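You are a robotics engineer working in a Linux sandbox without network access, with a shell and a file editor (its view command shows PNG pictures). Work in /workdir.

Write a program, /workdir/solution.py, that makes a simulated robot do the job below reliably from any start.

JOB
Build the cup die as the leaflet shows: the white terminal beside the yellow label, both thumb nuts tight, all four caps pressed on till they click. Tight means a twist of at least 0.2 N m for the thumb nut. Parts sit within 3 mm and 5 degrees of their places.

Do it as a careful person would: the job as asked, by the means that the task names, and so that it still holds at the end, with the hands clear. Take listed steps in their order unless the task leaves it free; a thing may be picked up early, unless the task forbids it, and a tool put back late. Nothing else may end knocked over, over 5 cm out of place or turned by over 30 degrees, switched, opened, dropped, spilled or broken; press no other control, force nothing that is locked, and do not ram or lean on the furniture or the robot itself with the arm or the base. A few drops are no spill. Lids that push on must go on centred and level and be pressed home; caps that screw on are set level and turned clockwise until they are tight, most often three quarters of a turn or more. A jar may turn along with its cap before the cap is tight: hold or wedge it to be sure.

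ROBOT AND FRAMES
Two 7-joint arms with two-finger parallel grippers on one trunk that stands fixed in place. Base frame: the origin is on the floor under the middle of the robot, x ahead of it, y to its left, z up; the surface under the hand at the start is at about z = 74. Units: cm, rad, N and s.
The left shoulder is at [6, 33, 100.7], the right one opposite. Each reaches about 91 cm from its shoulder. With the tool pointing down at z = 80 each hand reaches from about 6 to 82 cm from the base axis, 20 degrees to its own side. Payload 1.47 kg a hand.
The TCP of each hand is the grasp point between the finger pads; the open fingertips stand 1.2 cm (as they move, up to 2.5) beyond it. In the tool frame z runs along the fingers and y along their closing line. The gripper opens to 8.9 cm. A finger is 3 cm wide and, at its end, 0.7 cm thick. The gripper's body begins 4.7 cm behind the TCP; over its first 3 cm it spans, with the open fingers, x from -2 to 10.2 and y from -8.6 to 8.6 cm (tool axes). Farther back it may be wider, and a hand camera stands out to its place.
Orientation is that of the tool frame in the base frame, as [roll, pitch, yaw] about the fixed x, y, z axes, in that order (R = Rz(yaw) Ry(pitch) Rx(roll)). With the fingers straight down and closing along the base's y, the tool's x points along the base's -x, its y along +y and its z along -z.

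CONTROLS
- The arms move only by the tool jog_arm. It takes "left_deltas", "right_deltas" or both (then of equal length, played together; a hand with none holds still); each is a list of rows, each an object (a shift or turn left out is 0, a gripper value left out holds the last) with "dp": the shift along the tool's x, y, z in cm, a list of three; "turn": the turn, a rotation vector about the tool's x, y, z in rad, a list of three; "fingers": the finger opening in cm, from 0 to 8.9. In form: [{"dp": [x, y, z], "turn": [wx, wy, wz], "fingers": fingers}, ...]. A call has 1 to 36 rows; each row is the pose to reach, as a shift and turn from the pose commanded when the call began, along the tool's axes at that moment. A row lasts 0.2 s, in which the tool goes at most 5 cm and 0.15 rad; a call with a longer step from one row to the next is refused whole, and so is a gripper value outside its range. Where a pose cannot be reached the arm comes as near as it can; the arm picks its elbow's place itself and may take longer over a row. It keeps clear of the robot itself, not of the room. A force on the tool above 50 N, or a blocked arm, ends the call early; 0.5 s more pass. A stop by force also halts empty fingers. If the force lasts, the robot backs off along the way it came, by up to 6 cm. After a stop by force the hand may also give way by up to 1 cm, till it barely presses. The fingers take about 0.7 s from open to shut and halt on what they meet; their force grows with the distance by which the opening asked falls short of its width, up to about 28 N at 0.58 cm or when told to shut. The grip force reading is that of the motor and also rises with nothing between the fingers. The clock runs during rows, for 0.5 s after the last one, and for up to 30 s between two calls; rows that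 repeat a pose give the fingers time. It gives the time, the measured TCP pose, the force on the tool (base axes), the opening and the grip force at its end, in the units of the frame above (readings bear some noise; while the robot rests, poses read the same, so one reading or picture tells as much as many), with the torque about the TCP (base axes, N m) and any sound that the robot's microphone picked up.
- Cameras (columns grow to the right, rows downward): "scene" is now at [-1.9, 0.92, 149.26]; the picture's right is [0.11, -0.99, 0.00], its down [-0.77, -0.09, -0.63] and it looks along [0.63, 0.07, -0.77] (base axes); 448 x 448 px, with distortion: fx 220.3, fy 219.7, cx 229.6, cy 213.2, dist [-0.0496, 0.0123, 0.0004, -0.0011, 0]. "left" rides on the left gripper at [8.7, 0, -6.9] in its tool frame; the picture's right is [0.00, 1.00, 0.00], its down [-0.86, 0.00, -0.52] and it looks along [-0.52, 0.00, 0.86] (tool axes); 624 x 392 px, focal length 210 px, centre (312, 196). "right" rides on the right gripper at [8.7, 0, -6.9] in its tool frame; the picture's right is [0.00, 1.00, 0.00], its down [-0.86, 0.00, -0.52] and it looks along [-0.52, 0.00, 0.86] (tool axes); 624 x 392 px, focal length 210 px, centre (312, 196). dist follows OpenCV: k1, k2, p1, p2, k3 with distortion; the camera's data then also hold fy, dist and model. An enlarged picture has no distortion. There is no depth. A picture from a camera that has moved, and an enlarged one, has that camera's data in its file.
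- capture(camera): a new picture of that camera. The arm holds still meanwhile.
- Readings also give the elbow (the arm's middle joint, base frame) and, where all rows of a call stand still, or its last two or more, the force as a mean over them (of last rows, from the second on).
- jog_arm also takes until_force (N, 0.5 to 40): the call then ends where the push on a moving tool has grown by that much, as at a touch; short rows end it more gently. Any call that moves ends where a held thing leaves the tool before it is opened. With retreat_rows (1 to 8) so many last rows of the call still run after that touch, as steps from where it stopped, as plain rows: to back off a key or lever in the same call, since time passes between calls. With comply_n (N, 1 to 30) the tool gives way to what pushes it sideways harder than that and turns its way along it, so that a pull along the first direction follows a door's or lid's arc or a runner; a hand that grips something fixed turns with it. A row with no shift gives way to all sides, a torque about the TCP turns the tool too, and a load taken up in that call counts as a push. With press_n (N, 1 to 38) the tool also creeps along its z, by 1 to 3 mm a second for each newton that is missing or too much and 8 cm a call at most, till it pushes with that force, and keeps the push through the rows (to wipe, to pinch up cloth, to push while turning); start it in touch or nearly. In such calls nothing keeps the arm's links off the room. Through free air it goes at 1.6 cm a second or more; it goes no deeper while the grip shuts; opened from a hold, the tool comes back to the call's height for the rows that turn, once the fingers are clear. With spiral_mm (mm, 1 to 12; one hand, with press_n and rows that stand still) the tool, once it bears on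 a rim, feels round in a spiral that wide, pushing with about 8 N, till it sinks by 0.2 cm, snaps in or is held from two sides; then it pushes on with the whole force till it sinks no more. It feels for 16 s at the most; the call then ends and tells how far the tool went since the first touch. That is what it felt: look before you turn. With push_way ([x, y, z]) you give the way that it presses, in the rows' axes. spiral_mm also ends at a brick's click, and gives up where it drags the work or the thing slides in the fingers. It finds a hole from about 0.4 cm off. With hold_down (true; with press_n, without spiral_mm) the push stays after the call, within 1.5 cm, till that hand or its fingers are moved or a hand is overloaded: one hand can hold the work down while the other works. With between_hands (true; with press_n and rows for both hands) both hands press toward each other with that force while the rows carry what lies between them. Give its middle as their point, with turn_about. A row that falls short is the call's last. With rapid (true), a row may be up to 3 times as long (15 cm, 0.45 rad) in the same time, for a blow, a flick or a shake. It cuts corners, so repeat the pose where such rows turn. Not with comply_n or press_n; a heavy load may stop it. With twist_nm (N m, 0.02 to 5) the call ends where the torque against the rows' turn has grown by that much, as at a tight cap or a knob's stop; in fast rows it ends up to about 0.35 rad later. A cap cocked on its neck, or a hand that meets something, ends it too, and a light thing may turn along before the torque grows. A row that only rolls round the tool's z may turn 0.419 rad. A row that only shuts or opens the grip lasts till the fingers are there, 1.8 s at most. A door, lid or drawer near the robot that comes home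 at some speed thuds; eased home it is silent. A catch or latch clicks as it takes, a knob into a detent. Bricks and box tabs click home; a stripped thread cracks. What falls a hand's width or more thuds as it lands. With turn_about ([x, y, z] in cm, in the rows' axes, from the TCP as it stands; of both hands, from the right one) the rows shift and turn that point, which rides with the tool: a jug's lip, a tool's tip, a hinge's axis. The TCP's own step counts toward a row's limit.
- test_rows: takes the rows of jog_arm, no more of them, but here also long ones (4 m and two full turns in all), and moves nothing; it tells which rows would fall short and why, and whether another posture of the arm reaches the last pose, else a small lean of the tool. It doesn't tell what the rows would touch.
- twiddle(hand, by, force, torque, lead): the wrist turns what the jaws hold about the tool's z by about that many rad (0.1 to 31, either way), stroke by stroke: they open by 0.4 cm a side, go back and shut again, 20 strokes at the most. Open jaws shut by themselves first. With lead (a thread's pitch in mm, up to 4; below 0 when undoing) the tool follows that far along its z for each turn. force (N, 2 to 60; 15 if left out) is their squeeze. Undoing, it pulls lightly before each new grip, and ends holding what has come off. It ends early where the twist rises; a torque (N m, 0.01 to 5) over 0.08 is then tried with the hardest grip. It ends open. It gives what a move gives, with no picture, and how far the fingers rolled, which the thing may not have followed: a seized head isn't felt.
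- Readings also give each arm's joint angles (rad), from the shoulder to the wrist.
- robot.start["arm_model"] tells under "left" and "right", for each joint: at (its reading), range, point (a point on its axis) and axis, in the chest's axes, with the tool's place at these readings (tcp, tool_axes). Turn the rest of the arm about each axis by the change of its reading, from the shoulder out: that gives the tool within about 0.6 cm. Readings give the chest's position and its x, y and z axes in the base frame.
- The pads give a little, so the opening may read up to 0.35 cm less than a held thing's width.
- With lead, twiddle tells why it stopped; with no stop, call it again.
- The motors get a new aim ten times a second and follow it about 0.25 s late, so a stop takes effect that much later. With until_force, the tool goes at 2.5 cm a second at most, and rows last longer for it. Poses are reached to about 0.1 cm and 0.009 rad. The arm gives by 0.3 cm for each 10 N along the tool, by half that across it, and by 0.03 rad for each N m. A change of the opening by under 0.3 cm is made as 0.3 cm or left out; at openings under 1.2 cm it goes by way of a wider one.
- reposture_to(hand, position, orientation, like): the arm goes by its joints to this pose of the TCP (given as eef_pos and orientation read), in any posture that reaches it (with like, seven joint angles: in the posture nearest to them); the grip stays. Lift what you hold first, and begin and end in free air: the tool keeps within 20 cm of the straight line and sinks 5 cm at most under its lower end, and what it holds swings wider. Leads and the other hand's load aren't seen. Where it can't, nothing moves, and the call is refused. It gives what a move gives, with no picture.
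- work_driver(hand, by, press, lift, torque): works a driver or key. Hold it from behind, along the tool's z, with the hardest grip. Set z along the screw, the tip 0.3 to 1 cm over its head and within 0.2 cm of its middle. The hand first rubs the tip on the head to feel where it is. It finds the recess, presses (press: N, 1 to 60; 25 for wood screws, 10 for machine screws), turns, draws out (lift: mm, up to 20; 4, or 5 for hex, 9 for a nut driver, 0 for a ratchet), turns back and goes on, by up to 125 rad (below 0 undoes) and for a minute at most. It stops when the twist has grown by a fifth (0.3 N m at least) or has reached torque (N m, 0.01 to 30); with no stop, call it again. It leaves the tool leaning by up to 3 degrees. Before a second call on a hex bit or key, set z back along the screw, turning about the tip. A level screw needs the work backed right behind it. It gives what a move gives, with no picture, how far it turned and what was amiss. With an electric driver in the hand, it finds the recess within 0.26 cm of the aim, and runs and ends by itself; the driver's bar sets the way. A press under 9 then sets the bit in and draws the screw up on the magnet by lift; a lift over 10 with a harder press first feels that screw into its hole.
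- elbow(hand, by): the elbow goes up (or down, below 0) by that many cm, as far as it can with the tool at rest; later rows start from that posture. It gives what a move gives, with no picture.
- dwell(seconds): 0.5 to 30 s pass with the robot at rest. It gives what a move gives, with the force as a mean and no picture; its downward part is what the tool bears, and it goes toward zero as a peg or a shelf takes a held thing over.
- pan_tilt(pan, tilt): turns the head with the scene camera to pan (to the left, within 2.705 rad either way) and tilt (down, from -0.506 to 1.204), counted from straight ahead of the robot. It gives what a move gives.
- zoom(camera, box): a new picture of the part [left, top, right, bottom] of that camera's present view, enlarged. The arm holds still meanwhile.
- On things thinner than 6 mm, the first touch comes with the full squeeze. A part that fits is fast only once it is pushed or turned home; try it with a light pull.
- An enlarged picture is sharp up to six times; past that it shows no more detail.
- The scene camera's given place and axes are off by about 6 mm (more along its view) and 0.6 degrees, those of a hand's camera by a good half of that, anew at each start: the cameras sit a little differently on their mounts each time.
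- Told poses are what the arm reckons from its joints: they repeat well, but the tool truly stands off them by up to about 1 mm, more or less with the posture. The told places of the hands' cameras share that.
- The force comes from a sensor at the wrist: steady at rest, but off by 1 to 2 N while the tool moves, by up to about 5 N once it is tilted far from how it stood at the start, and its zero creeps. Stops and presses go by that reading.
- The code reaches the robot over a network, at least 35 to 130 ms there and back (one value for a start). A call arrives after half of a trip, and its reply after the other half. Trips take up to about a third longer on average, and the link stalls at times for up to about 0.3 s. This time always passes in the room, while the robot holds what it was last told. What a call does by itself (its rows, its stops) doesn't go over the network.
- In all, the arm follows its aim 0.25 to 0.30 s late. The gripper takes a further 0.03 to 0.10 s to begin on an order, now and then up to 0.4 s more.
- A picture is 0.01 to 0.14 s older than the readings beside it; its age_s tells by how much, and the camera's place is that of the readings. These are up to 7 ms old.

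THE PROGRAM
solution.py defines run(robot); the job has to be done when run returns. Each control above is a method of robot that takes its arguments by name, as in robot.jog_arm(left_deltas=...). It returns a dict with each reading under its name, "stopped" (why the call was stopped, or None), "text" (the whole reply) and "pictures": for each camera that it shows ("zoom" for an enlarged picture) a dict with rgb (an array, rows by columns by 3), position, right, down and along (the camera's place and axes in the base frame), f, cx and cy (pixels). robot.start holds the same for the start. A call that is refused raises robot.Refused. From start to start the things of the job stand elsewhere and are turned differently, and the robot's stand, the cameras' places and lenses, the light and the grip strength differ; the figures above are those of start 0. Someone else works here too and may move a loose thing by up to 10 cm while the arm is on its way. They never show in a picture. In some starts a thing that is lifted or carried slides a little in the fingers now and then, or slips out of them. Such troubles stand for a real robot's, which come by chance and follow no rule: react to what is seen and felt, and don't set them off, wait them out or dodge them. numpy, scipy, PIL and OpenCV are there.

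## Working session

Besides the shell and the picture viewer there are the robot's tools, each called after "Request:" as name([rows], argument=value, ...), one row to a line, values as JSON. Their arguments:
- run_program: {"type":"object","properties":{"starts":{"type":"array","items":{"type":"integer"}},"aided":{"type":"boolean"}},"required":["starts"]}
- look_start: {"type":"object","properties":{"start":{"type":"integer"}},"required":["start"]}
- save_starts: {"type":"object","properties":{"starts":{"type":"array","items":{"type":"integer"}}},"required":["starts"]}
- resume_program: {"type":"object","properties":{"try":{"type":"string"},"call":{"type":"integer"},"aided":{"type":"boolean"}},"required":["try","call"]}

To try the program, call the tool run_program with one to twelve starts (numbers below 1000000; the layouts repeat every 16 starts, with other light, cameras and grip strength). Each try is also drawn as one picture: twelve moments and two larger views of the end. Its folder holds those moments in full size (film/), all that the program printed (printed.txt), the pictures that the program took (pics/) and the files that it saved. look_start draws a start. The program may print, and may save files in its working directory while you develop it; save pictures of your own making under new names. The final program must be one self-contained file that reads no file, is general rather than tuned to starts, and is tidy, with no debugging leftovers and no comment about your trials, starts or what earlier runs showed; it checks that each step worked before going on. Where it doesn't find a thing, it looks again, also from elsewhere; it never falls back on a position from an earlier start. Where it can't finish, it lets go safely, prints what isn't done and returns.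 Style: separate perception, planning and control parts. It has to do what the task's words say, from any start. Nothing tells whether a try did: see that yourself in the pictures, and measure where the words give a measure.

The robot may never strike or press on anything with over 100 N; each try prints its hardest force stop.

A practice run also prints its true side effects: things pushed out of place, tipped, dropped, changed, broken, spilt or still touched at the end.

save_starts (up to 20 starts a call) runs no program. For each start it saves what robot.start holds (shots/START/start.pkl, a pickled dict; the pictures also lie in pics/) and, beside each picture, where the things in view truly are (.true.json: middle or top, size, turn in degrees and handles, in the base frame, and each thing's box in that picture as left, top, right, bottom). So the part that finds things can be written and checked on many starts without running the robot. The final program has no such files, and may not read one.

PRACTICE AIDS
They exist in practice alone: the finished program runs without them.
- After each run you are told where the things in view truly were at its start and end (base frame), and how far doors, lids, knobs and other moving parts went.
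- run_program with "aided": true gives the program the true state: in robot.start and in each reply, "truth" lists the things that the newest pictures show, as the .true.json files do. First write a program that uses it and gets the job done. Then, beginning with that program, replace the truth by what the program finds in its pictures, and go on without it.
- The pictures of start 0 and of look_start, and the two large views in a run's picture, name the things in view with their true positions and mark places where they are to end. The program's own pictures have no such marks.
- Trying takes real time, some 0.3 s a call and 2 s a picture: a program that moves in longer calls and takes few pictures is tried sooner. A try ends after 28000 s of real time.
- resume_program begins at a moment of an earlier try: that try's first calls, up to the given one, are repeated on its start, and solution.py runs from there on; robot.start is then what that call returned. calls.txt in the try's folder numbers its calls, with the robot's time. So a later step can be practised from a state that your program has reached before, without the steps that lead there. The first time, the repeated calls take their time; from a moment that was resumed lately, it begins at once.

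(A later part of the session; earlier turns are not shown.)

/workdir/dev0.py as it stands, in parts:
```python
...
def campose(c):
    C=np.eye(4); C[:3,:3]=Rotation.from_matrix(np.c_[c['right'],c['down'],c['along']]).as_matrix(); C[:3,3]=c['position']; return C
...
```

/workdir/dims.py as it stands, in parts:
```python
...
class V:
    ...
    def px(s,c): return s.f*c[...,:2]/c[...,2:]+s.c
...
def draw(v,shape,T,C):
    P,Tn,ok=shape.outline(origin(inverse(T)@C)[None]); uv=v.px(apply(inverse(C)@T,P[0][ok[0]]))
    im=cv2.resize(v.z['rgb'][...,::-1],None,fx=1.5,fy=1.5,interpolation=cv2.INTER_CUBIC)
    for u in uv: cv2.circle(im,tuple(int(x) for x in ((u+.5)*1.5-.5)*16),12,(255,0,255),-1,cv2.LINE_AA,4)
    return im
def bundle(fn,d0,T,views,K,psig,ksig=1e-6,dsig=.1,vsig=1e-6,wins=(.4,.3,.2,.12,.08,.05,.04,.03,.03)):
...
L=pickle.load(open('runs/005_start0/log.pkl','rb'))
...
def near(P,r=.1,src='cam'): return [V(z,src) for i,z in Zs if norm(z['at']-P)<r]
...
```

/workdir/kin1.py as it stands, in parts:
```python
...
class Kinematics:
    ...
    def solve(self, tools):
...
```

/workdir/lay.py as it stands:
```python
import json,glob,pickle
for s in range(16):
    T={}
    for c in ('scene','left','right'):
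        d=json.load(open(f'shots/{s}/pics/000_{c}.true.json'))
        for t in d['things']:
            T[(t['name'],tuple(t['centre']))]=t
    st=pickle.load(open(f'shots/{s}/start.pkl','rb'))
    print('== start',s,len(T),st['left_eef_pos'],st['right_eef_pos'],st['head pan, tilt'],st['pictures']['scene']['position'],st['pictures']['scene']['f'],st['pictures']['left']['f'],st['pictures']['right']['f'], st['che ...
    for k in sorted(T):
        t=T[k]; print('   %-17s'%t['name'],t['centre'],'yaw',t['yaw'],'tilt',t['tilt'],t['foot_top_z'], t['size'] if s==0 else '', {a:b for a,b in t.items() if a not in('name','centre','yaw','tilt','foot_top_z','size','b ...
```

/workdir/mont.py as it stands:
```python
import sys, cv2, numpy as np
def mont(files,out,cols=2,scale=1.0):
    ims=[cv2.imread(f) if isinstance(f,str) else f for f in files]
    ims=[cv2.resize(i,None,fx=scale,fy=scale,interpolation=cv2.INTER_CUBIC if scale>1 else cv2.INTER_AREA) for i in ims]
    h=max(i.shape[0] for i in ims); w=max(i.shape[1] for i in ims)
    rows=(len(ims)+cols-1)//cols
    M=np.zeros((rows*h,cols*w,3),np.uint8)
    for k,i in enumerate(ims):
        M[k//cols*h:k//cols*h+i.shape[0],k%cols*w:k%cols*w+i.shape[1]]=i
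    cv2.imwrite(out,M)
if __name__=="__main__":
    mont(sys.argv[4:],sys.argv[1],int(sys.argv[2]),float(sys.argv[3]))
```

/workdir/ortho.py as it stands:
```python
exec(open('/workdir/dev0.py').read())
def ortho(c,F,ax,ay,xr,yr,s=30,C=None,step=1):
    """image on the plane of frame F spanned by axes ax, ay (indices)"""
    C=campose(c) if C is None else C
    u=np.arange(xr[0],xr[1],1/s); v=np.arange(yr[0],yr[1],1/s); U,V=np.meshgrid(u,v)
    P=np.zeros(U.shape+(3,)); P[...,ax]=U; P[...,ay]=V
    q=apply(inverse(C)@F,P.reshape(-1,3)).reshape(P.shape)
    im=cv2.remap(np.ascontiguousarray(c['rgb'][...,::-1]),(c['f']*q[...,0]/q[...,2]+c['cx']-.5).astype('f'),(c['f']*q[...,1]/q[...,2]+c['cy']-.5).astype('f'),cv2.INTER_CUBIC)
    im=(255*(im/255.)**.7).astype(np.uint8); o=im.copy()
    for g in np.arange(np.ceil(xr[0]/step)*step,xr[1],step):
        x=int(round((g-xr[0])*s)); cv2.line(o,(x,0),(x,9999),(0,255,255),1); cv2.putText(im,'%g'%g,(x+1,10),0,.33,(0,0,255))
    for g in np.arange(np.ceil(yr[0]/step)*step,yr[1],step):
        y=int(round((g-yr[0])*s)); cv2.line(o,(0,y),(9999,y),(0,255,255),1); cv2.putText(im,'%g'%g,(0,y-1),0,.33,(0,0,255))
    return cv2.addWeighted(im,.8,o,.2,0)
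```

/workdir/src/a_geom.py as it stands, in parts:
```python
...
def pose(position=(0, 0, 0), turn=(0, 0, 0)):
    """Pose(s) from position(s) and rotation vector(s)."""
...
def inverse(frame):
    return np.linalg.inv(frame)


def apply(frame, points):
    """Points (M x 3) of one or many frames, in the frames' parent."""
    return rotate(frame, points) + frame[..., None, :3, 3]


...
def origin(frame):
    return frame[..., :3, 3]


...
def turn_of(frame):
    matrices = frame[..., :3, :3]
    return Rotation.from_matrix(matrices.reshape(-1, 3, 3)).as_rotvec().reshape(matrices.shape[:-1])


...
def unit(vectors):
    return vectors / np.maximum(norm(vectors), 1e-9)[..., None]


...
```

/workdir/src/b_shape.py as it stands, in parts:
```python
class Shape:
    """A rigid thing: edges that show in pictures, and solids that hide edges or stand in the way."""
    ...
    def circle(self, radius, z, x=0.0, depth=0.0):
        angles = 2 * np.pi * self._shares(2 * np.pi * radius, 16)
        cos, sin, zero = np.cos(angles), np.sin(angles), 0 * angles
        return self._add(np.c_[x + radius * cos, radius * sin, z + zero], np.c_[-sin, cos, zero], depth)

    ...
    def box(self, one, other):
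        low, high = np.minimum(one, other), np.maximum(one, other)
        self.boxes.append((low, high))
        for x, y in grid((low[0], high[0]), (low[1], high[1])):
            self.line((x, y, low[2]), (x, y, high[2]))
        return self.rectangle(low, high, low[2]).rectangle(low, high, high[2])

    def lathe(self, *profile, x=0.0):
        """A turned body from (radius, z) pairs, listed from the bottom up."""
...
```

Request:
look_start(start=0)

```text
time: 0.0
left_eef_pos: [35.91, 15.62, 108.52]
left_orientation: [3.14, 0.0, -3.14]
left_force: [0.0, 0.0, 0.0]
left_moment: [0.0, 0.0, 0.0]
left_gripper_width: 8.9
left_finger_force: 0.0
left_joint angles: [1.075, -0.497, -0.412, 2.126, -0.194, 1.48, -2.414]
left_elbow: [3.21, 42.61, 128.69]
right_eef_pos: [40.09, -23.07, 106.92]
right_orientation: [3.142, 0.0, 3.142]
right_force: [0.0, 0.0, 0.0]
right_moment: [0.0, 0.0, 0.0]
right_gripper_width: 8.9
right_finger_force: 0.2
right_joint angles: [1.337, -0.653, -0.759, 2.133, -0.431, 1.52, -2.428]
right_elbow: [6.08, -48.21, 126.29]
chest position: [0.01, -0.01, 100.69]
chest axes: [[1.0, 0.0004, 0.0], [-0.0004, 1.0, 0.0], [0.0, 0.0, 1.0]]
head pan, tilt: [0.11, 0.883]
pictures: runs/007_start0/pics/000_scene.png, runs/007_start0/pics/000_right.png, runs/007_start0/pics/000_left.png
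```

```bash
cd /workdir && python3 mont.py v/a.png 1 2 runs/007_start0/pics/000_scene.png && python3 mont.py v/b.png 1 1.6 runs/007_start0/pics/000_left.png runs/007_start0/pics/000_right.png && python3 lay.py | cut -c1-110 | head -120
```

```text
== start 0 16 [35.91, 15.62, 108.52] [40.09, -23.07, 106.92] [0.11, 0.883] [ -1.9    0.92 149.26] 220.3 210.0 
   cavity block      [68.7, 46.0, 76.3] yaw 79.0 tilt 0 [75.2, 77.4] [18.8, 5.2, 2.2] 
   cup punch         [64.8, 22.4, 78.7] yaw 134.0 tilt 0 [75.2, 82.3] [4.0, 4.0, 7.1] 
   cup punch         [65.5, 11.5, 78.7] yaw -90.0 tilt 0 [75.2, 82.3] [4.0, 4.0, 7.1] 
   draw ring         [65.5, -4.7, 75.7] yaw -90.0 tilt 0 [75.2, 76.2] [5.0, 5.0, 1.0] 
   draw ring         [65.5, 3.5, 75.7] yaw -90.0 tilt 0 [75.2, 76.2] [5.0, 5.0, 1.0] 
   ejector plug      [43.1, -7.2, 75.0] yaw 165.0 tilt 0 [74.0, 76.0] [1.8, 1.8, 2.0] 
   ejector plug      [49.5, -17.0, 76.2] yaw -90.0 tilt 0 [75.2, 77.2] [1.8, 1.8, 2.0] 
   guide pillar      [73.5, -21.5, 80.7] yaw -90.0 tilt 0 [75.2, 86.2] [1.6, 1.6, 11.0] 
   guide pillar      [73.5, -14.5, 80.7] yaw -90.0 tilt 0 [75.2, 86.2] [1.6, 1.6, 11.0] 
   heater plate      [59.4, 36.0, 75.8] yaw -90.0 tilt 0 [75.2, 76.4] [18.8, 6.4, 1.2] 
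   insulating plate  [40.0, 31.1, 75.1] yaw -17.0 tilt 4 [74.0, 76.3] [18.8, 5.2, 0.8] 
   punch cap         [60.0, -9.6, 76.0] yaw 60.0 tilt 0 [75.2, 76.9] [1.8, 1.8, 1.7] 
   punch plate       [74.5, 8.0, 75.8] yaw -90.0 tilt 0 [75.2, 76.4] [29.0, 4.2, 1.2] 
   rubber spring     [66.0, -13.5, 77.5] yaw -90.0 tilt 0 [75.2, 79.8] [3.2, 3.2, 4.6] 
   rubber spring     [75.9, -26.3, 77.5] yaw -176.0 tilt 0 [75.2, 79.8] [3.2, 3.2, 4.6] 
   thumb nut         [49.5, -22.5, 76.0] yaw 90.0 tilt 0 [75.2, 76.8] [2.7, 2.7, 1.6] 
== start 1 16 [37.39, 11.56, 107.92] [41.23, -33.92, 102.93] [0.023, 0.866] [ -2.09   0.19 149.82] 223.6 210.0
   cavity block      [78.1, 26.0, 76.3] yaw -93.0 tilt 0 [75.2, 77.4]  
   cup punch         [46.1, -17.6, 77.5] yaw 130.0 tilt 0 [74.0, 81.1]  
   cup punch         [67.1, 16.6, 78.7] yaw 25.0 tilt 0 [75.2, 82.3]  
   draw ring         [70.5, -14.7, 75.7] yaw -90.0 tilt 0 [75.2, 76.2]  
   draw ring         [70.5, -6.5, 75.7] yaw -90.0 tilt 0 [75.2, 76.2]  
   ejector plug      [45.8, -11.2, 75.0] yaw 148.0 tilt 0 [74.0, 76.0]  
   ejector plug      [54.5, -27.0, 76.2] yaw -90.0 tilt 0 [75.2, 77.2]  
   guide pillar      [78.5, -31.5, 80.7] yaw -90.0 tilt 0 [75.2, 86.2]  
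   guide pillar      [78.5, -24.5, 80.7] yaw -90.0 tilt 0 [75.2, 86.2]  
   heater plate      [66.6, 34.8, 75.8] yaw 90.0 tilt 0 [75.2, 76.4]  
   insulating plate  [52.2, 28.0, 75.6] yaw 101.0 tilt 0 [75.2, 76.0]  
   punch cap         [62.5, -21.5, 76.0] yaw 90.0 tilt 0 [75.2, 76.9]  
   punch plate       [79.5, -4.9, 75.8] yaw -91.0 tilt 0 [75.2, 76.4]  
   rubber spring     [71.0, -23.5, 77.5] yaw -90.0 tilt 0 [75.2, 79.8]  
   rubber spring     [73.5, -40.1, 77.5] yaw 128.0 tilt 0 [75.2, 79.8]  
   thumb nut         [54.5, -32.5, 76.0] yaw 90.0 tilt 0 [75.2, 76.8]  
== start 2 16 [44.01, 14.25, 102.45] [42.55, -18.2, 107.69] [0.22, 0.906] [ -2.5    1.72 149.5 ] 190.8 210.0 2
   cavity block      [68.7, 44.5, 76.3] yaw -82.0 tilt 0 [75.2, 77.4]  
   cup punch         [40.0, 12.8, 77.5] yaw 74.0 tilt 0 [74.0, 81.1]  
   cup punch         [56.8, 26.8, 78.7] yaw -173.0 tilt 0 [75.2, 82.3]  
   draw ring         [65.5, -4.7, 75.7] yaw -90.0 tilt 0 [75.2, 76.2]  
   draw ring         [65.5, 3.5, 75.7] yaw -90.0 tilt 0 [75.2, 76.2]  
   ejector plug      [42.6, 0.9, 75.0] yaw -12.0 tilt 0 [74.0, 76.0]  
   ejector plug      [49.5, -17.0, 76.2] yaw -90.0 tilt 0 [75.2, 77.2]  
   guide pillar      [73.5, -21.5, 80.7] yaw -90.0 tilt 0 [75.2, 86.2]  
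   guide pillar      [73.5, -14.5, 80.7] yaw -90.0 tilt 0 [75.2, 86.2]  
   heater plate      [56.4, 44.1, 75.8] yaw -116.0 tilt 0 [75.2, 76.4]  
   insulating plate  [37.9, 34.8, 74.4] yaw 103.0 tilt 0 [74.0, 74.8]  
   punch cap         [57.5, -11.5, 76.0] yaw 90.0 tilt 0 [75.2, 76.9]  
   punch plate       [74.5, 8.0, 75.8] yaw -90.0 tilt 0 [75.2, 76.4]  
   rubber spring     [66.0, -13.5, 77.5] yaw -90.0 tilt 0 [75.2, 79.8]  
   rubber spring     [75.3, -26.1, 77.5] yaw 172.0 tilt 0 [75.2, 79.8]  
   thumb nut         [49.5, -22.5, 76.0] yaw 90.0 tilt 0 [75.2, 76.8]  
== start 3 16 [38.98, 4.07, 106.6] [38.19, -26.11, 106.98] [0.009, 0.92] [-2.4000e+00  6.0000e-02  1.4939e+02]
   cavity block      [72.9, 23.4, 76.3] yaw 81.0 tilt 0 [75.2, 77.4]  
   cup punch         [41.5, 2.0, 77.5] yaw 175.0 tilt 0 [74.0, 81.1]  
   cup punch         [65.5, 9.0, 78.7] yaw -90.0 tilt 0 [75.2, 82.3]  
   draw ring         [35.6, -6.6, 74.5] yaw -164.0 tilt 0 [74.0, 75.0]  
   draw ring         [65.5, -6.5, 75.7] yaw -90.0 tilt 0 [75.2, 76.2]  
   ejector plug      [49.5, -27.0, 76.2] yaw -90.0 tilt 0 [75.2, 77.2]  
   ejector plug      [49.5, -21.5, 76.2] yaw -90.0 tilt 0 [75.2, 77.2]  
   guide pillar      [73.5, -31.5, 80.7] yaw -90.0 tilt 0 [75.2, 86.2]  
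   guide pillar      [73.5, -24.5, 80.7] yaw -90.0 tilt 0 [75.2, 86.2]  
   heater plate      [62.6, 35.5, 75.8] yaw -97.0 tilt 0 [75.2, 76.4]  
   insulating plate  [46.1, 24.2, 75.6] yaw 67.0 tilt 0 [75.2, 76.0]  
   punch cap         [55.1, -20.1, 76.0] yaw 63.0 tilt 0 [75.2, 76.9]  
   punch plate       [74.5, -2.0, 75.8] yaw -90.0 tilt 0 [75.2, 76.4]  
   rubber spring     [66.0, -23.5, 77.5] yaw -90.0 tilt 0 [75.2, 79.8]  
   rubber spring     [81.6, -35.5, 75.5] yaw 94.0 tilt 90 [73.6, 77.5]  
   thumb nut         [49.5, -32.5, 76.0] yaw 90.0 tilt 0 [75.2, 76.8]  
== start 4 16 [45.27, 9.63, 103.18] [40.27, -29.19, 104.5] [0.086, 0.92] [ -2.44   0.65 149.38] 209.5 210.0 21
   cavity block      [74.5, 37.5, 76.3] yaw -51.0 tilt 0 [75.2, 77.4]  
   cup punch         [40.2, 9.8, 77.5] yaw 169.0 tilt 0 [74.0, 81.1]  
   cup punch         [41.2, 2.8, 77.5] yaw -88.0 tilt 0 [74.0, 81.1]  
   draw ring         [65.5, -9.7, 75.7] yaw -90.0 tilt 0 [75.2, 76.2]  
   draw ring         [65.5, -1.5, 75.7] yaw -90.0 tilt 0 [75.2, 76.2]  
   ejector plug      [40.0, -14.3, 75.0] yaw -62.0 tilt 0 [74.0, 76.0]  
   ejector plug      [49.5, -22.0, 76.2] yaw -90.0 tilt 0 [75.2, 77.2]  
   guide pillar      [73.5, -26.5, 80.7] yaw -90.0 tilt 0 [75.2, 86.2]  
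   guide pillar      [73.5, -19.5, 80.7] yaw -90.0 tilt 0 [75.2, 86.2]  
   heater plate      [59.4, 31.0, 75.8] yaw -90.0 tilt 0 [75.2, 76.4]  
   insulating plate  [43.5, 31.3, 75.3] yaw 45.0 tilt 6 [74.0, 76.7]  
   punch cap         [59.7, -15.2, 76.0] yaw -20.0 tilt 0 [75.2, 76.9]  
   punch plate       [74.5, 3.0, 75.8] yaw -90.0 tilt 0 [75.2, 76.4]  
   rubber spring     [66.0, -18.5, 77.5] yaw -90.0 tilt 0 [75.2, 79.8]  
   rubber spring     [79.6, -33.8, 76.3] yaw -2.0 tilt 0 [74.0, 78.6]  
   thumb nut         [49.5, -27.5, 76.0] yaw 90.0 tilt 0 [75.2, 76.8]  
== start 5 16 [45.67, 7.46, 101.96] [45.06, -45.55, 103.63] [-0.056, 0.876] [ -2.15  -0.45 149.74] 258.2 210.0
   cavity block      [75.1, 28.0, 76.3] yaw 71.0 tilt 0 [75.2, 77.4]  
   cup punch         [41.2, -13.1, 77.5] yaw 93.0 tilt 0 [74.0, 81.1]  
   cup punch         [65.5, 4.0, 78.7] yaw -90.0 tilt 0 [75.2, 82.3]  
   draw ring         [65.5, -19.7, 75.7] yaw -90.0 tilt 0 [75.2, 76.2]  
   draw ring         [65.5, -11.5, 75.7] yaw -90.0 tilt 0 [75.2, 76.2]  
   ejector plug      [49.5, -32.0, 76.2] yaw -90.0 tilt 0 [75.2, 77.2]  
   ejector plug      [53.4, -26.2, 76.2] yaw -3.0 tilt 0 [75.2, 77.2]  
   guide pillar      [73.5, -36.5, 80.7] yaw -90.0 tilt 0 [75.2, 86.2]  
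   guide pillar      [73.5, -29.5, 80.7] yaw -90.0 tilt 0 [75.2, 86.2]  
   heater plate      [59.4, 21.0, 75.8] yaw -90.0 tilt 0 [75.2, 76.4]  
   insulating plate  [38.3, 15.0, 74.4] yaw 98.0 tilt 0 [74.0, 74.8]  
   punch cap         [61.1, -24.8, 76.0] yaw -5.0 tilt 0 [75.2, 76.9]  
   punch plate       [74.5, -7.0, 75.8] yaw -90.0 tilt 0 [75.2, 76.4]  
   rubber spring     [42.6, -20.0, 76.3] yaw -96.0 tilt 0 [74.0, 78.6]  
   rubber spring     [79.9, -39.5, 76.3] yaw 143.0 tilt 0 [74.0, 78.6]  
   thumb nut         [49.5, -37.5, 76.0] yaw 90.0 tilt 0 [75.2, 76.8]  
== start 6 16 [42.68, 17.85, 105.97] [48.47, -25.11, 101.55] [0.066, 0.958] [ -2.66   0.51 149.09] 199.4 210.0
   cavity block      [75.2, 38.5, 76.3] yaw -162.0 tilt 0 [75.2, 77.4]  
   cup punch         [63.7, 16.0, 78.7] yaw -67.0 tilt 0 [75.2, 82.3]  
   cup punch         [65.5, 6.5, 78.7] yaw -90.0 tilt 0 [75.2, 82.3]  
   draw ring         [30.6, 10.5, 74.5] yaw -77.0 tilt 0 [74.0, 75.0]  
   draw ring         [65.5, -9.7, 75.7] yaw -90.0 tilt 0 [75.2, 76.2]  
   ejector plug      [42.7, 2.8, 75.0] yaw 161.0 tilt 0 [74.0, 76.0]  
   ejector plug      [49.5, -22.0, 76.2] yaw -90.0 tilt 0 [75.2, 77.2]  
   guide pillar      [73.5, -26.5, 80.7] yaw -90.0 tilt 0 [75.2, 86.2]  
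   guide pillar      [73.5, -19.5, 80.7] yaw -90.0 tilt 0 [75.2, 86.2]  
   heater plate      [59.4, 31.0, 75.8] yaw -90.0 tilt 0 [75.2, 76.4]  
   insulating plate  [43.8, 36.1, 75.3] yaw -117.0 tilt 8 [74.0, 76.6]  
   punch cap         [57.5, -16.5, 76.0] yaw 90.0 tilt 0 [75.2, 76.9]  
   punch plate       [74.5, 3.0, 75.8] yaw -90.0 tilt 0 [75.2, 76.4]  
   rubber spring     [66.0, -18.5, 77.5] yaw -90.0 tilt 0 [75.2, 79.8]  
   rubber spring     [77.5, -31.7, 77.5] yaw 95.0 tilt 0 [75.2, 79.8]  
   thumb nut         [49.5, -27.5, 76.0] yaw 90.0 tilt 0 [75.2, 76.8]  
== start 7 16 [44.33, 13.15, 104.93] [39.25, -24.49, 104.31] [-0.012, 0.88] [-2.170e+00 -1.000e-01  1.497e+02]
```

View /workdir/v/a.png

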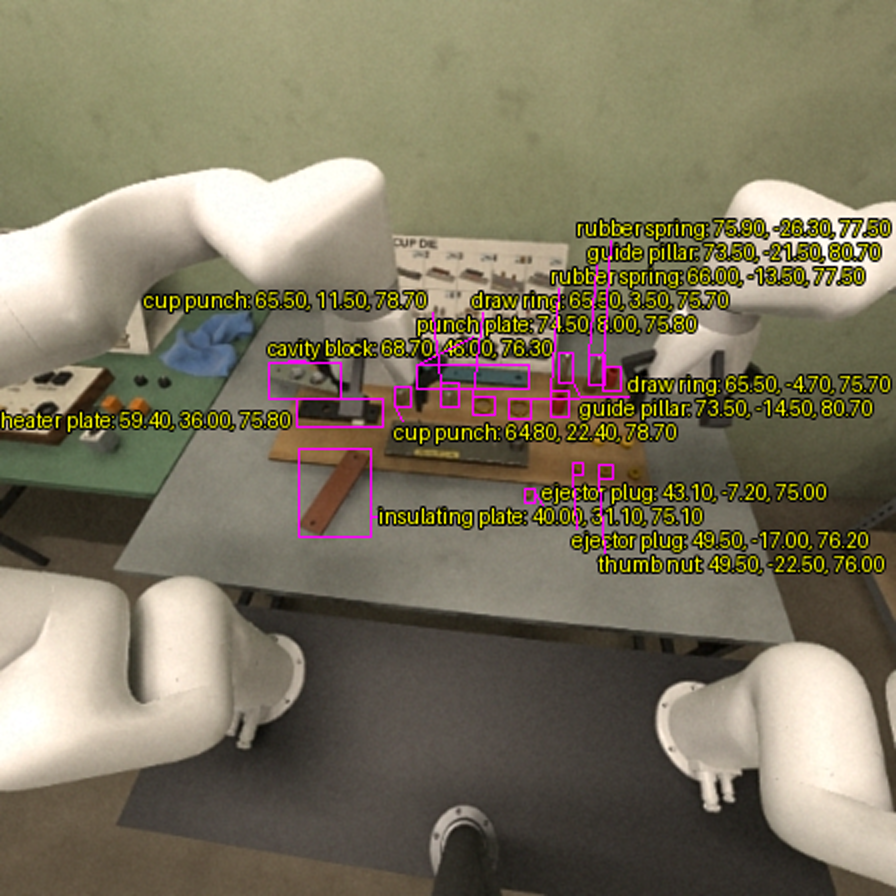

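View /workdir/v/b.png

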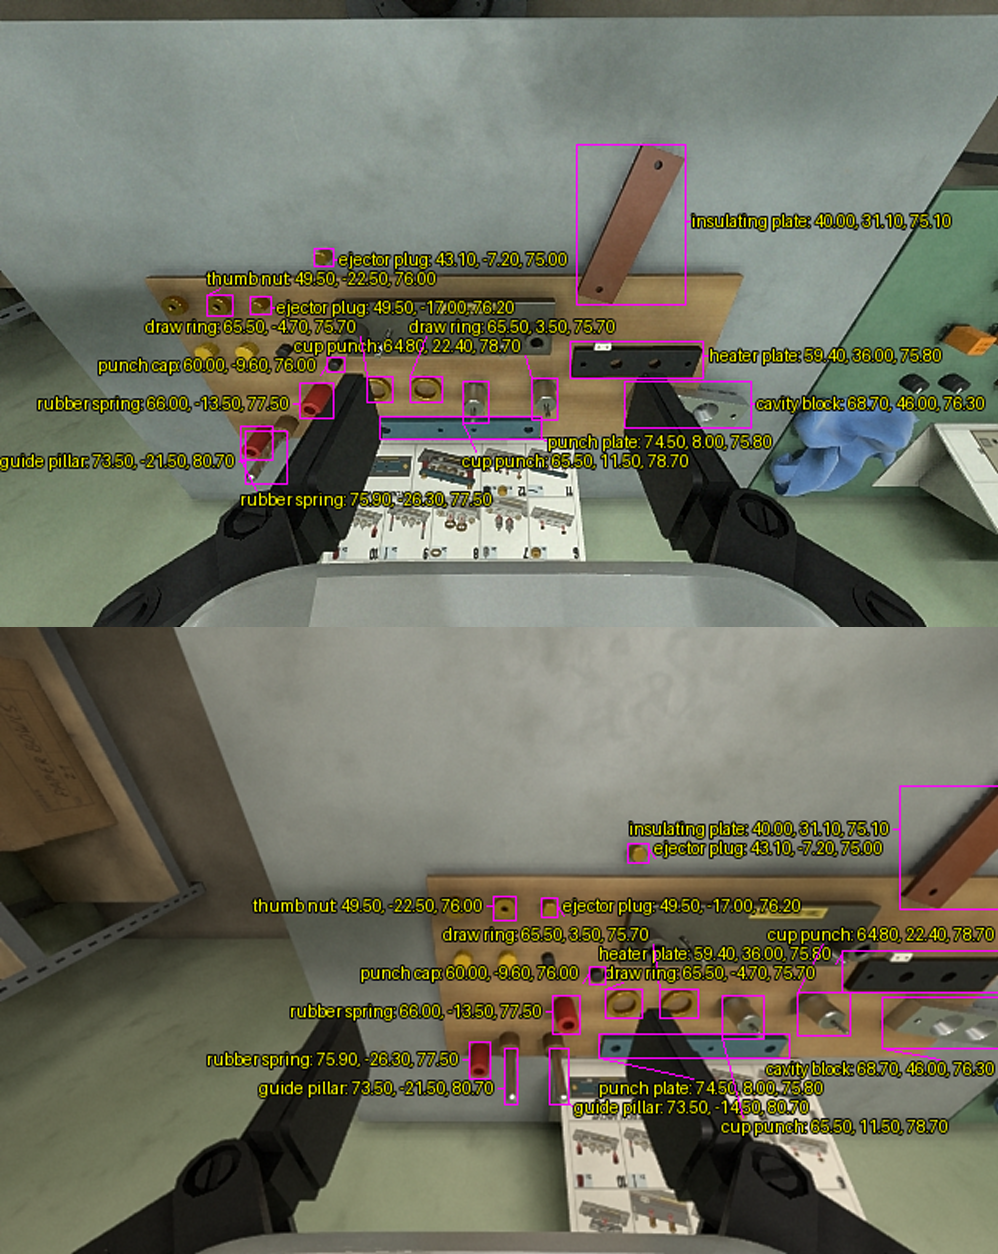

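```bash
cd /workdir && python3 kin1.py | tail -12; cat > t0.py <<'E'
from dims import *
for h in('left','right'):
    M=np.array([inverse(z['tool'])@campose(z) for i,z in Zs if z['hand']==h])
    print(h,len(M),origin(M).mean(0),origin(M).std(0),turn_of(inverse(MOUNT)@M).mean(0),turn_of(inverse(MOUNT)@M).std(0))
for i,z in Zs: print(i,z['hand'],z['at'],origin(campose(z)).round(0),round(z['f']),end=' | ')
print(L[0][2].keys()); print(L[0][2]['pictures']['left'].keys()); print(L[0][2]['pictures']['left']['position'],L[0][2]['pictures']['left']['along'])
E
python3 t0.py
```

```text
0 left [8.61, 0.035, -7.0] [-0.5171, 0.0002, 0.856] [0.0011, 1.0, 0.0004]
0 right [8.61, -0.039, -6.92] [-0.5163, 0.0002, 0.8564] [0.0002, 1.0, -0.0002]
1 left [8.59, 0.038, -7.02] [-0.5166, -0.0007, 0.8562] [-0.0007, 1.0, 0.0005]
1 right [8.61, -0.078, -6.91] [-0.5174, 0.0007, 0.8558] [-0.0002, 1.0, -0.001]
2 left [8.72, 0.011, -7.02] [-0.5178, -0.0004, 0.8555] [-0.0005, 1.0, 0.0002]
2 right [8.696, 0.068, -6.897] [-0.5171, -0.0023, 0.8558] [-0.0011, 1.0, 0.0021]
3 left [8.766, -0.049, -7.048] [-0.5169, 0.0012, 0.856] [0.0005, 1.0, -0.0012]
3 right [8.7, 0.052, -6.92] [-0.5174, 0.0007, 0.8558] [0.0001, 1.0, -0.0009]
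4 left [8.6, -0.033, -6.99] [-0.516, 0.0001, 0.8566] [0.0008, 1.0, 0.0002]
4 right [8.691, -0.066, -6.924] [-0.5158, -0.0001, 0.8568] [0.0001, 1.0, 0.0001]
5 left [8.73, 0.011, -7.01] [-0.5173, 0.0006, 0.8558] [0.0008, 1.0, -0.0003]
5 right [8.69, 0.037, -6.91] [-0.5163, 0.0009, 0.8564] [-0.0006, 1.0, -0.0013]
left 34 [ 8.682  0.006 -7.012] [0.068 0.056 0.034] [-0.     0.001 -0.001] [0.001 0.001 0.001]
right 27 [ 8.655 -0.031 -6.919] [0.056 0.048 0.027] [-0.     0.001 -0.001] [0.001 0.001 0.001]
4 left [55.  8. 78.] [ 40.   8. 104.] 493 | 5 left [55.  -2.3 79.5] [ 40.   8. 104.] 1260 | 6 left [55.  18.3 79.5] [ 40.   8. 104.] 1259 | 8 left [55.  8. 78.] [ 49.   2. 109.] 525 | 9 left [55.  -2.3 79.5] [ 49.   2. 109.] 1260 | 10 left [55.  18.3 79.5] [ 49.   2. 109.] 1259 | 12 left [55.  8. 78.] [ 55.  -8. 106.] 525 | 13 left [55.  -2.3 79.5] [ 55.  -8. 106.] 1216 | 14 left [55.  18.3 79.5] [ 55.  -8. 106.] 1260 | 16 left [55.  8. 78.] [ 64.   8. 109.] 526 | 17 left [55.  -2.3 79.5] [ 64.   8. 109.] 1259 | 18 left [55.  18.3 79.5] [ 64.   8. 109.] 1260 | 20 left [55.  8. 78.] [ 67.  20. 105.] 525 | 21 left [55.  -2.3 79.5] [ 67.  20. 105.] 1260 | 22 left [55.  18.3 79.5] [ 67.  20. 105.] 1260 | 24 left [55.  8. 78.] [ 55.  20. 108.] 525 | 25 left [55.  -2.3 79.5] [ 55.  20. 108.] 1259 | 26 left [55.  18.3 79.5] [ 55.  20. 108.] 1260 | 28 left [64.8 22.4 78.7] [ 65.  39. 101.] 1090 | 30 left [64.8 22.4 78.7] [ 72.  25. 106.] 1092 | 32 left [64.8 22.4 78.7] [ 65.   8. 103.] 1093 | 34 left [64.8 22.4 78.7] [ 48.  16. 100.] 1091 | 37 left [59.4 36.  76. ] [59. 53. 99.] 726 | 39 left [59.4 36.  76. ] [ 67.  39. 103.] 730 | 41 left [59.4 36.  76. ] [ 59.  22. 100.] 729 | 43 left [59.4 36.  76. ] [42. 30. 97.] 727 | 46 left [68.7 46.  77. ] [ 69.  63. 100.] 727 | 48 left [68.7 46.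  77. ] [ 76.  49. 104.] 728 | 50 left [68.7 46.  77. ] [ 69.  32. 101.] 729 | 52 left [68.7 46.  77. ] [52. 40. 98.] 728 | 55 left [40.  31.1 75. ] [40. 48. 98.] 672 | 57 left [40.  31.1 75. ] [ 47.  34. 102.] 672 | 59 left [40.  31.1 75. ] [40. 17. 99.] 673 | 61 left [40.  31.1 75. ] [23. 25. 96.] 672 | 66 right [ 49.5 -22.5  76. ] [ 31. -19.  94.] 1260 | 68 right [ 49.5 -22.5  76. ] [ 50. -11.  99.] 1260 | 70 right [ 49.5 -17.   76. ] [ 31. -14.  94.] 1260 | 72 right [ 49.5 -17.   76. ] [50. -6. 99.] 1260 | 74 right [ 57.5 -22.   76. ] [ 39. -19.  94.] 1260 | 76 right [ 57.5 -22.   76. ] [ 58. -11.  99.] 1259 | 78 right [ 57.5 -16.5  76. ] [ 39. -13.  94.] 1260 | 80 right [ 57.5 -16.5  76. ] [58. -5. 99.] 1259 | 82 right [65.5 -4.7 75.7] [47. -2. 94.] 1259 | 84 right [65.5 -4.7 75.7] [66.  7. 99.] 1260 | 86 right [ 66.  -13.5  77.5] [ 48. -10.  95.] 1260 | 88 right [ 66.  -13.5  77.5] [ 66.  -2. 101.] 1260 | 90 right [ 73.5 -14.5  80.7] [ 55. -11.  99.] 810 | 92 right [ 73.5 -14.5  80.7] [ 70.  -3. 103.] 793 | 94 right [74.5  8.  76. ] [ 68.  -2. 104.] 357 | 95 right [85  8 88] [ 68.  -2. 104.] 210 | 99 right [74.5  8.  76. ] [ 57. -28. 100.] 770 | 100 right [85  8 88] [ 57. -28. 100.] 397 | 103 right [60  8 76] [ 37.   8. 115.] 234 | 110 right [ 48.  12. 103.] [ 48. -23. 108.] 546 | 112 right [ 48.  12. 103.] [ 48. -23. 108.] 546 | 114 right [ 48.  12. 101.] [ 48. -23. 108.] 918 | 116 right [ 48.  12. 101.] [ 48. -23. 108.] 918 | 118 right [ 48.  12. 101.] [ 48. -23. 108.] 918 | 120 right [ 48.  12. 101.] [ 48. -23. 108.] 918 | 122 right [ 48.  12. 101.] [ 48. -23. 108.] 918 | 124 right [ 48.  12. 101.] [ 48. -23. 108.] 918 | dict_keys(['stopped', 'text', 'time', 'left_eef_pos', 'left_orientation', 'left_force', 'left_moment', 'left_gripper_width', 'left_finger_force',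 'left_joint angles', 'left_elbow', 'right_eef_pos', 'right_orientation', 'right_force', 'right_moment', 'right_gripper_width', 'right_finger_force', 'right_joint angles', 'right_elbow', 'chest position', 'chest axes', 'head pan, tilt', 'truth', 'pictures', 'arm_model'])
dict_keys(['position', 'right', 'down', 'along', 'f', 'cx', 'cy', 'age_s', 'rgb'])
[ 27.3   15.63 115.52] [ 0.517  0.002 -0.856]
```

```bash
cd /workdir && cat > t0.py <<'E'
from dims import *
ims=[]
for i in (66,68,74,76,78,70):
    z=L[i][2]['pictures']['zoom']; v=V(z); u=v.px(apply(inverse(v.C),[z['at']]))[0].astype(int)
    im=z['rgb'][max(0,u[1]-110):u[1]+110,u[0]-110:u[0]+110,::-1]; ims.append(cv2.resize((255*(im/255.)**.75).astype('u1'),(440,440),interpolation=cv2.INTER_CUBIC))
mont(ims,'v/a.png',3)
mont([np.ascontiguousarray(L[i][2]['pictures']['zoom']['rgb'][...,::-1]) for i in (94,95,99,100,103)],'v/b.png',2)
E
python3 t0.py
```

```text
(no output)
```

View /workdir/v/a.png

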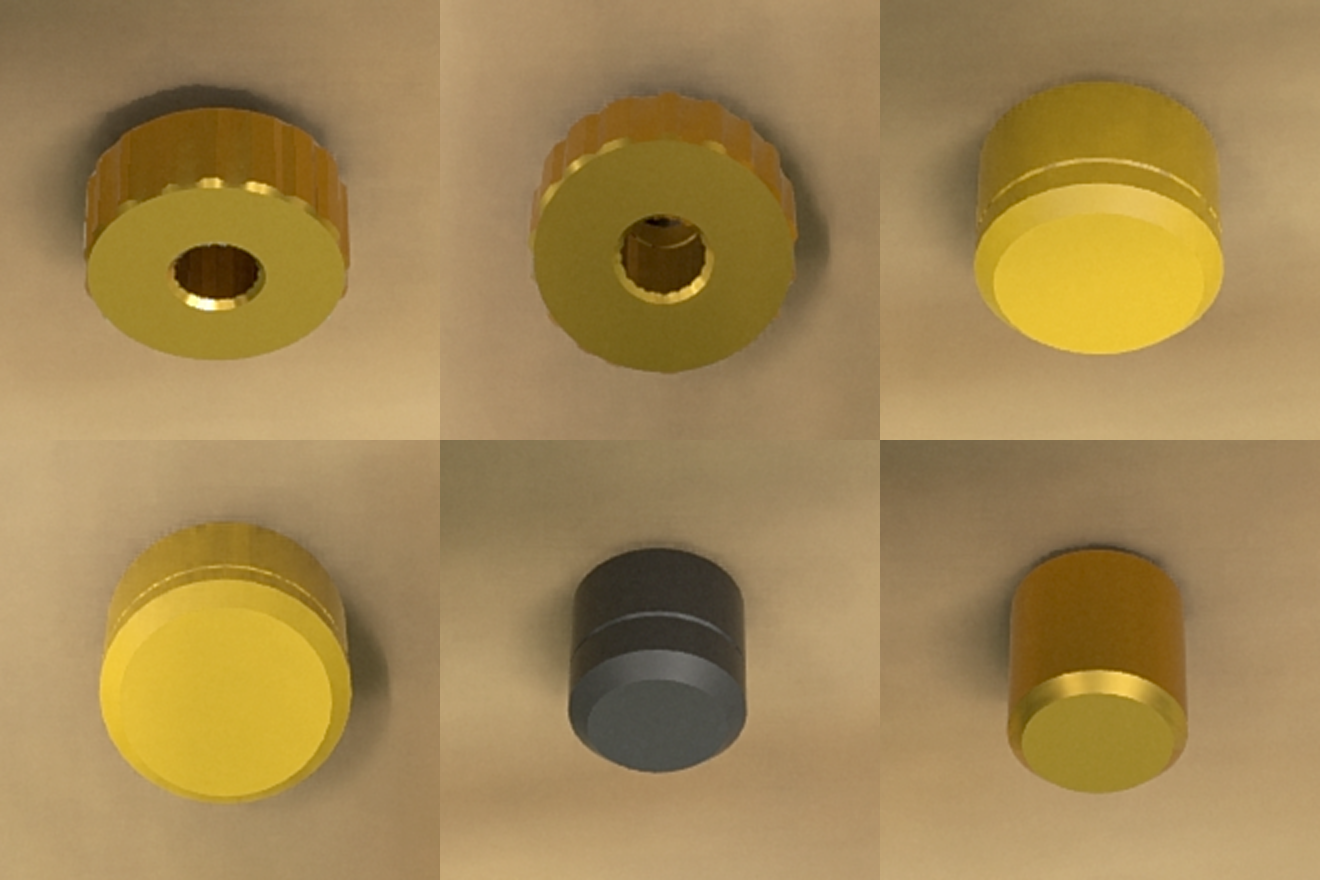

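View /workdir/v/b.png

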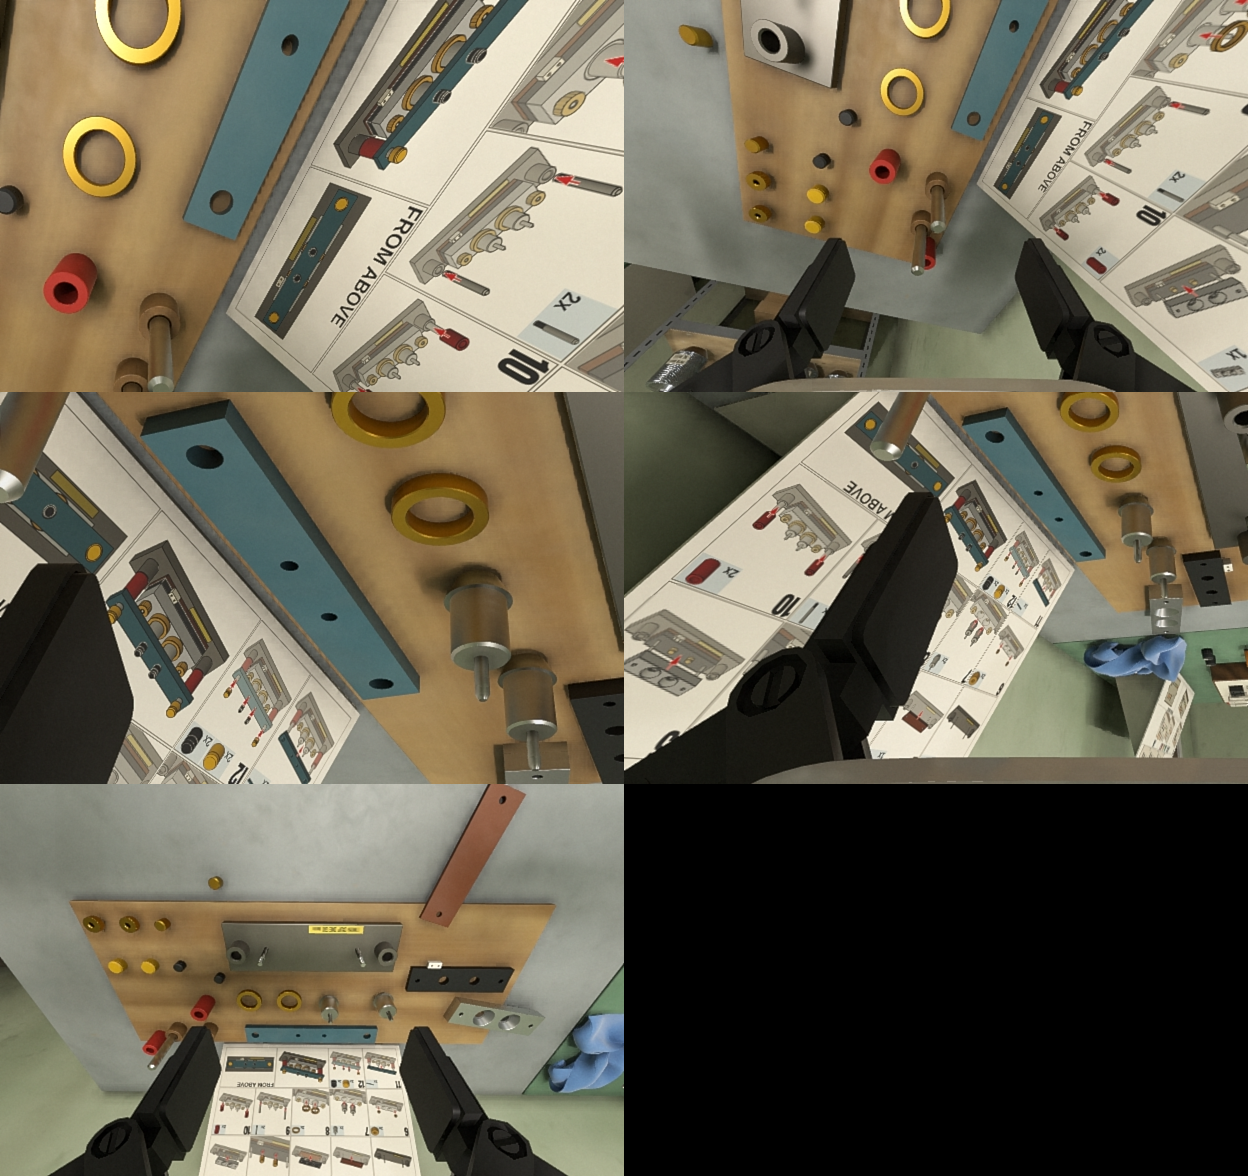

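```bash
cd /workdir && cat > t0.py <<'E'
from dims import *
ims=[]
def crop(im,v,P,C,h=150):
    u=((v.px(apply(inverse(C),[P]))[0]+.5)*1.5).astype(int); im=cv2.copyMakeBorder(im,300,300,300,300,0); return cv2.resize(im[u[1]+300-h:u[1]+300+h,u[0]+300-h:u[0]+300+h],(450,450),interpolation=cv2.INTER_CUBIC)
def go(name,fn,d,P,T0,K,r=.1,show=(0,),wins=(.5,.4,.3,.2,.12,.08,.05,.04,.03,.03),vs=None,h=110,**k):
    print('==',name); vs=vs or near(P,r)
    T,K2,S,Cs=bundle(fn,d,T0,vs,K,k.pop('psig',[1,1,1,1e-4,1e-4,1e-4]),wins=wins,**k)
    for j in show: ims.append(crop(draw(vs[j],S,T,Cs[j]),vs[j],apply(T,[S.centre])[0],Cs[j],h))
    return T,K2
def pp(bx,br,px,pr,Wd):
    s=Shape(.25).box((-14.5,-Wd,0),(14.5,Wd,1.2))
    for g in(-1,1): s.circle(br,1.2,g*bx).circle(pr,1.2,g*px)
    return s
vs=[V(z) for i,z in Zs if i in(94,99,103)]
T,K=go('pp',pp,dict(bx=12.4,br=.88,px=2.9,pr=.5,Wd=2.1),None,pose([74.5,8,75.2],[0,0,-np.pi/2]),np.eye(4),vs=vs,psig=[.03,.03,.01,.001,.001,.002],ksig=np.array([.5,.5,.5,.01,.01,.01]),show=(),dsig=.03)
def ray(i,u,v):
    z=L[i][2]['pictures']['zoom']; C=campose(z)@K; return origin(C),unit(C[:3,:3]@[(u+.5-z['cx'])/z['f'],(v+.5-z['cy'])/z['f'],1])
def tri(*obs):
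    A=0;b=0
    for o in obs:
        c,d=ray(*o); M=np.eye(3)-np.outer(d,d); A=A+M; b=b+M@c
    return np.linalg.solve(A,b)
print(tri((94,226,313),(95,353,183),(103,222,260)),tri((99,360,321),(100,451,177),(103,401,260)))
def aty(o,y): c,d=ray(*o); return c+d*(y-c[1])/d[1]
print(aty((95,590,390),-13),aty((103,199,391),-13),aty((100,0,290),-13),aty((100,255,360),29))
vs=[V(z) for i,z in Zs if i in(94,95,99,100,103)]
def two(name,fn,d,P,z,h=110):
    T,_=go(name,fn,d,P,pose([P[0],P[1],z]),K,dsig=1e-5,vsig=.1,show=(),wins=(.25,.2,.2,.15,.1))
    go(name,fn,d,P,T,K,dsig=.03,vsig=.05,show=(0,1),wins=(.15,.1,.1,.06,.05,.04,.03,.03),h=h)
two('nut',lambda r,r2,c,hr,hc:Shape(.1).lathe((1,0),(1,c),(r,c),(r,1.55),(r2,1.6)).circle(hr,1.6-hc,0,hc).circle(hr+hc,1.6),dict(r=1.31,r2=1.25,c=.5,hr=.42,hc=.07),[49.5,-22.5,76],75.2)
two('ycap',lambda r,c,cz,h,g:Shape(.1).lathe((r,0),(r,g),(r,h-cz),(r-c,h)),dict(r=1.2,c=.2,cz=.2,h=1.6,g=1.1),[57.5,-22,76],75.2)
mont(ims,'v/a.png',2)
E
python3 t0.py; grep -h -o '"name": "pillar cap[^}]*' -r shots runs/00*/ --include=*.json | head -3
```

```text
== pp
pose [74.494  8.011 75.201] [  0.051   0.046 -89.915] K [ 0.102 -0.115  0.228 -0.005 -0.003 -0.002]
{'bx': 12.4, 'br': 0.838, 'px': 2.902, 'pr': 0.482, 'Wd': 2.098}
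med [[0.07 0.09 0.16]
 [1.   1.   0.82]]
[ 79.429 -12.983  74.599] [79.53  29.875 74.092]
[ 93.605 -13.     97.27 ] [ 92.217 -13.     95.657] [ 84.231 -13.     95.735] [104.792  29.     95.461]
== nut
pose [ 49.437 -22.438  75.397] [-0. -0. -0.] K [-0.  0.  0. -0. -0.  0.]
{'r': 1.31, 'r2': 1.25, 'c': 0.5, 'hr': 0.42, 'hc': 0.07}
med [[0.7  1.1 ]
 [0.97 1.  ]]
[[ 0.05 -0.09]
 [ 0.09  0.01]
 [ 0.04  0.05]]
== nut
pose [ 49.537 -22.512  75.199] [-0.  0. -0.] K [-0.  0.  0. -0. -0.  0.]
{'r': 1.315, 'r2': 1.288, 'c': 0.495, 'hr': 0.424, 'hc': 0.066}
med [[0.67 0.48]
 [0.67 0.81]]
[[-0.01 -0.01]
 [ 0.01 -0.01]
 [ 0.    0.  ]]
== ycap
pose [ 57.281 -21.804  75.803] [-0. -0. -0.] K [-0.  0.  0. -0. -0.  0.]
{'r': 1.2, 'c': 0.2, 'cz': 0.2, 'h': 1.6, 'g': 1.1}
med [[0.74 1.02]
 [0.99 0.96]]
[[ 0.11 -0.23]
 [ 0.18  0.04]
 [ 0.13  0.08]]
== ycap
pose [ 57.331 -21.817  75.729] [ 0. -0. -0.] K [-0. -0. -0.  0. -0. -0.]
{'r': 1.179, 'c': 0.195, 'cz': 0.201, 'h': 1.601, 'g': 1.105}
med [[0.58 0.82]
 [0.18 0.24]]
[[-0.  0.]
 [ 0. -0.]
 [-0. -0.]]
```

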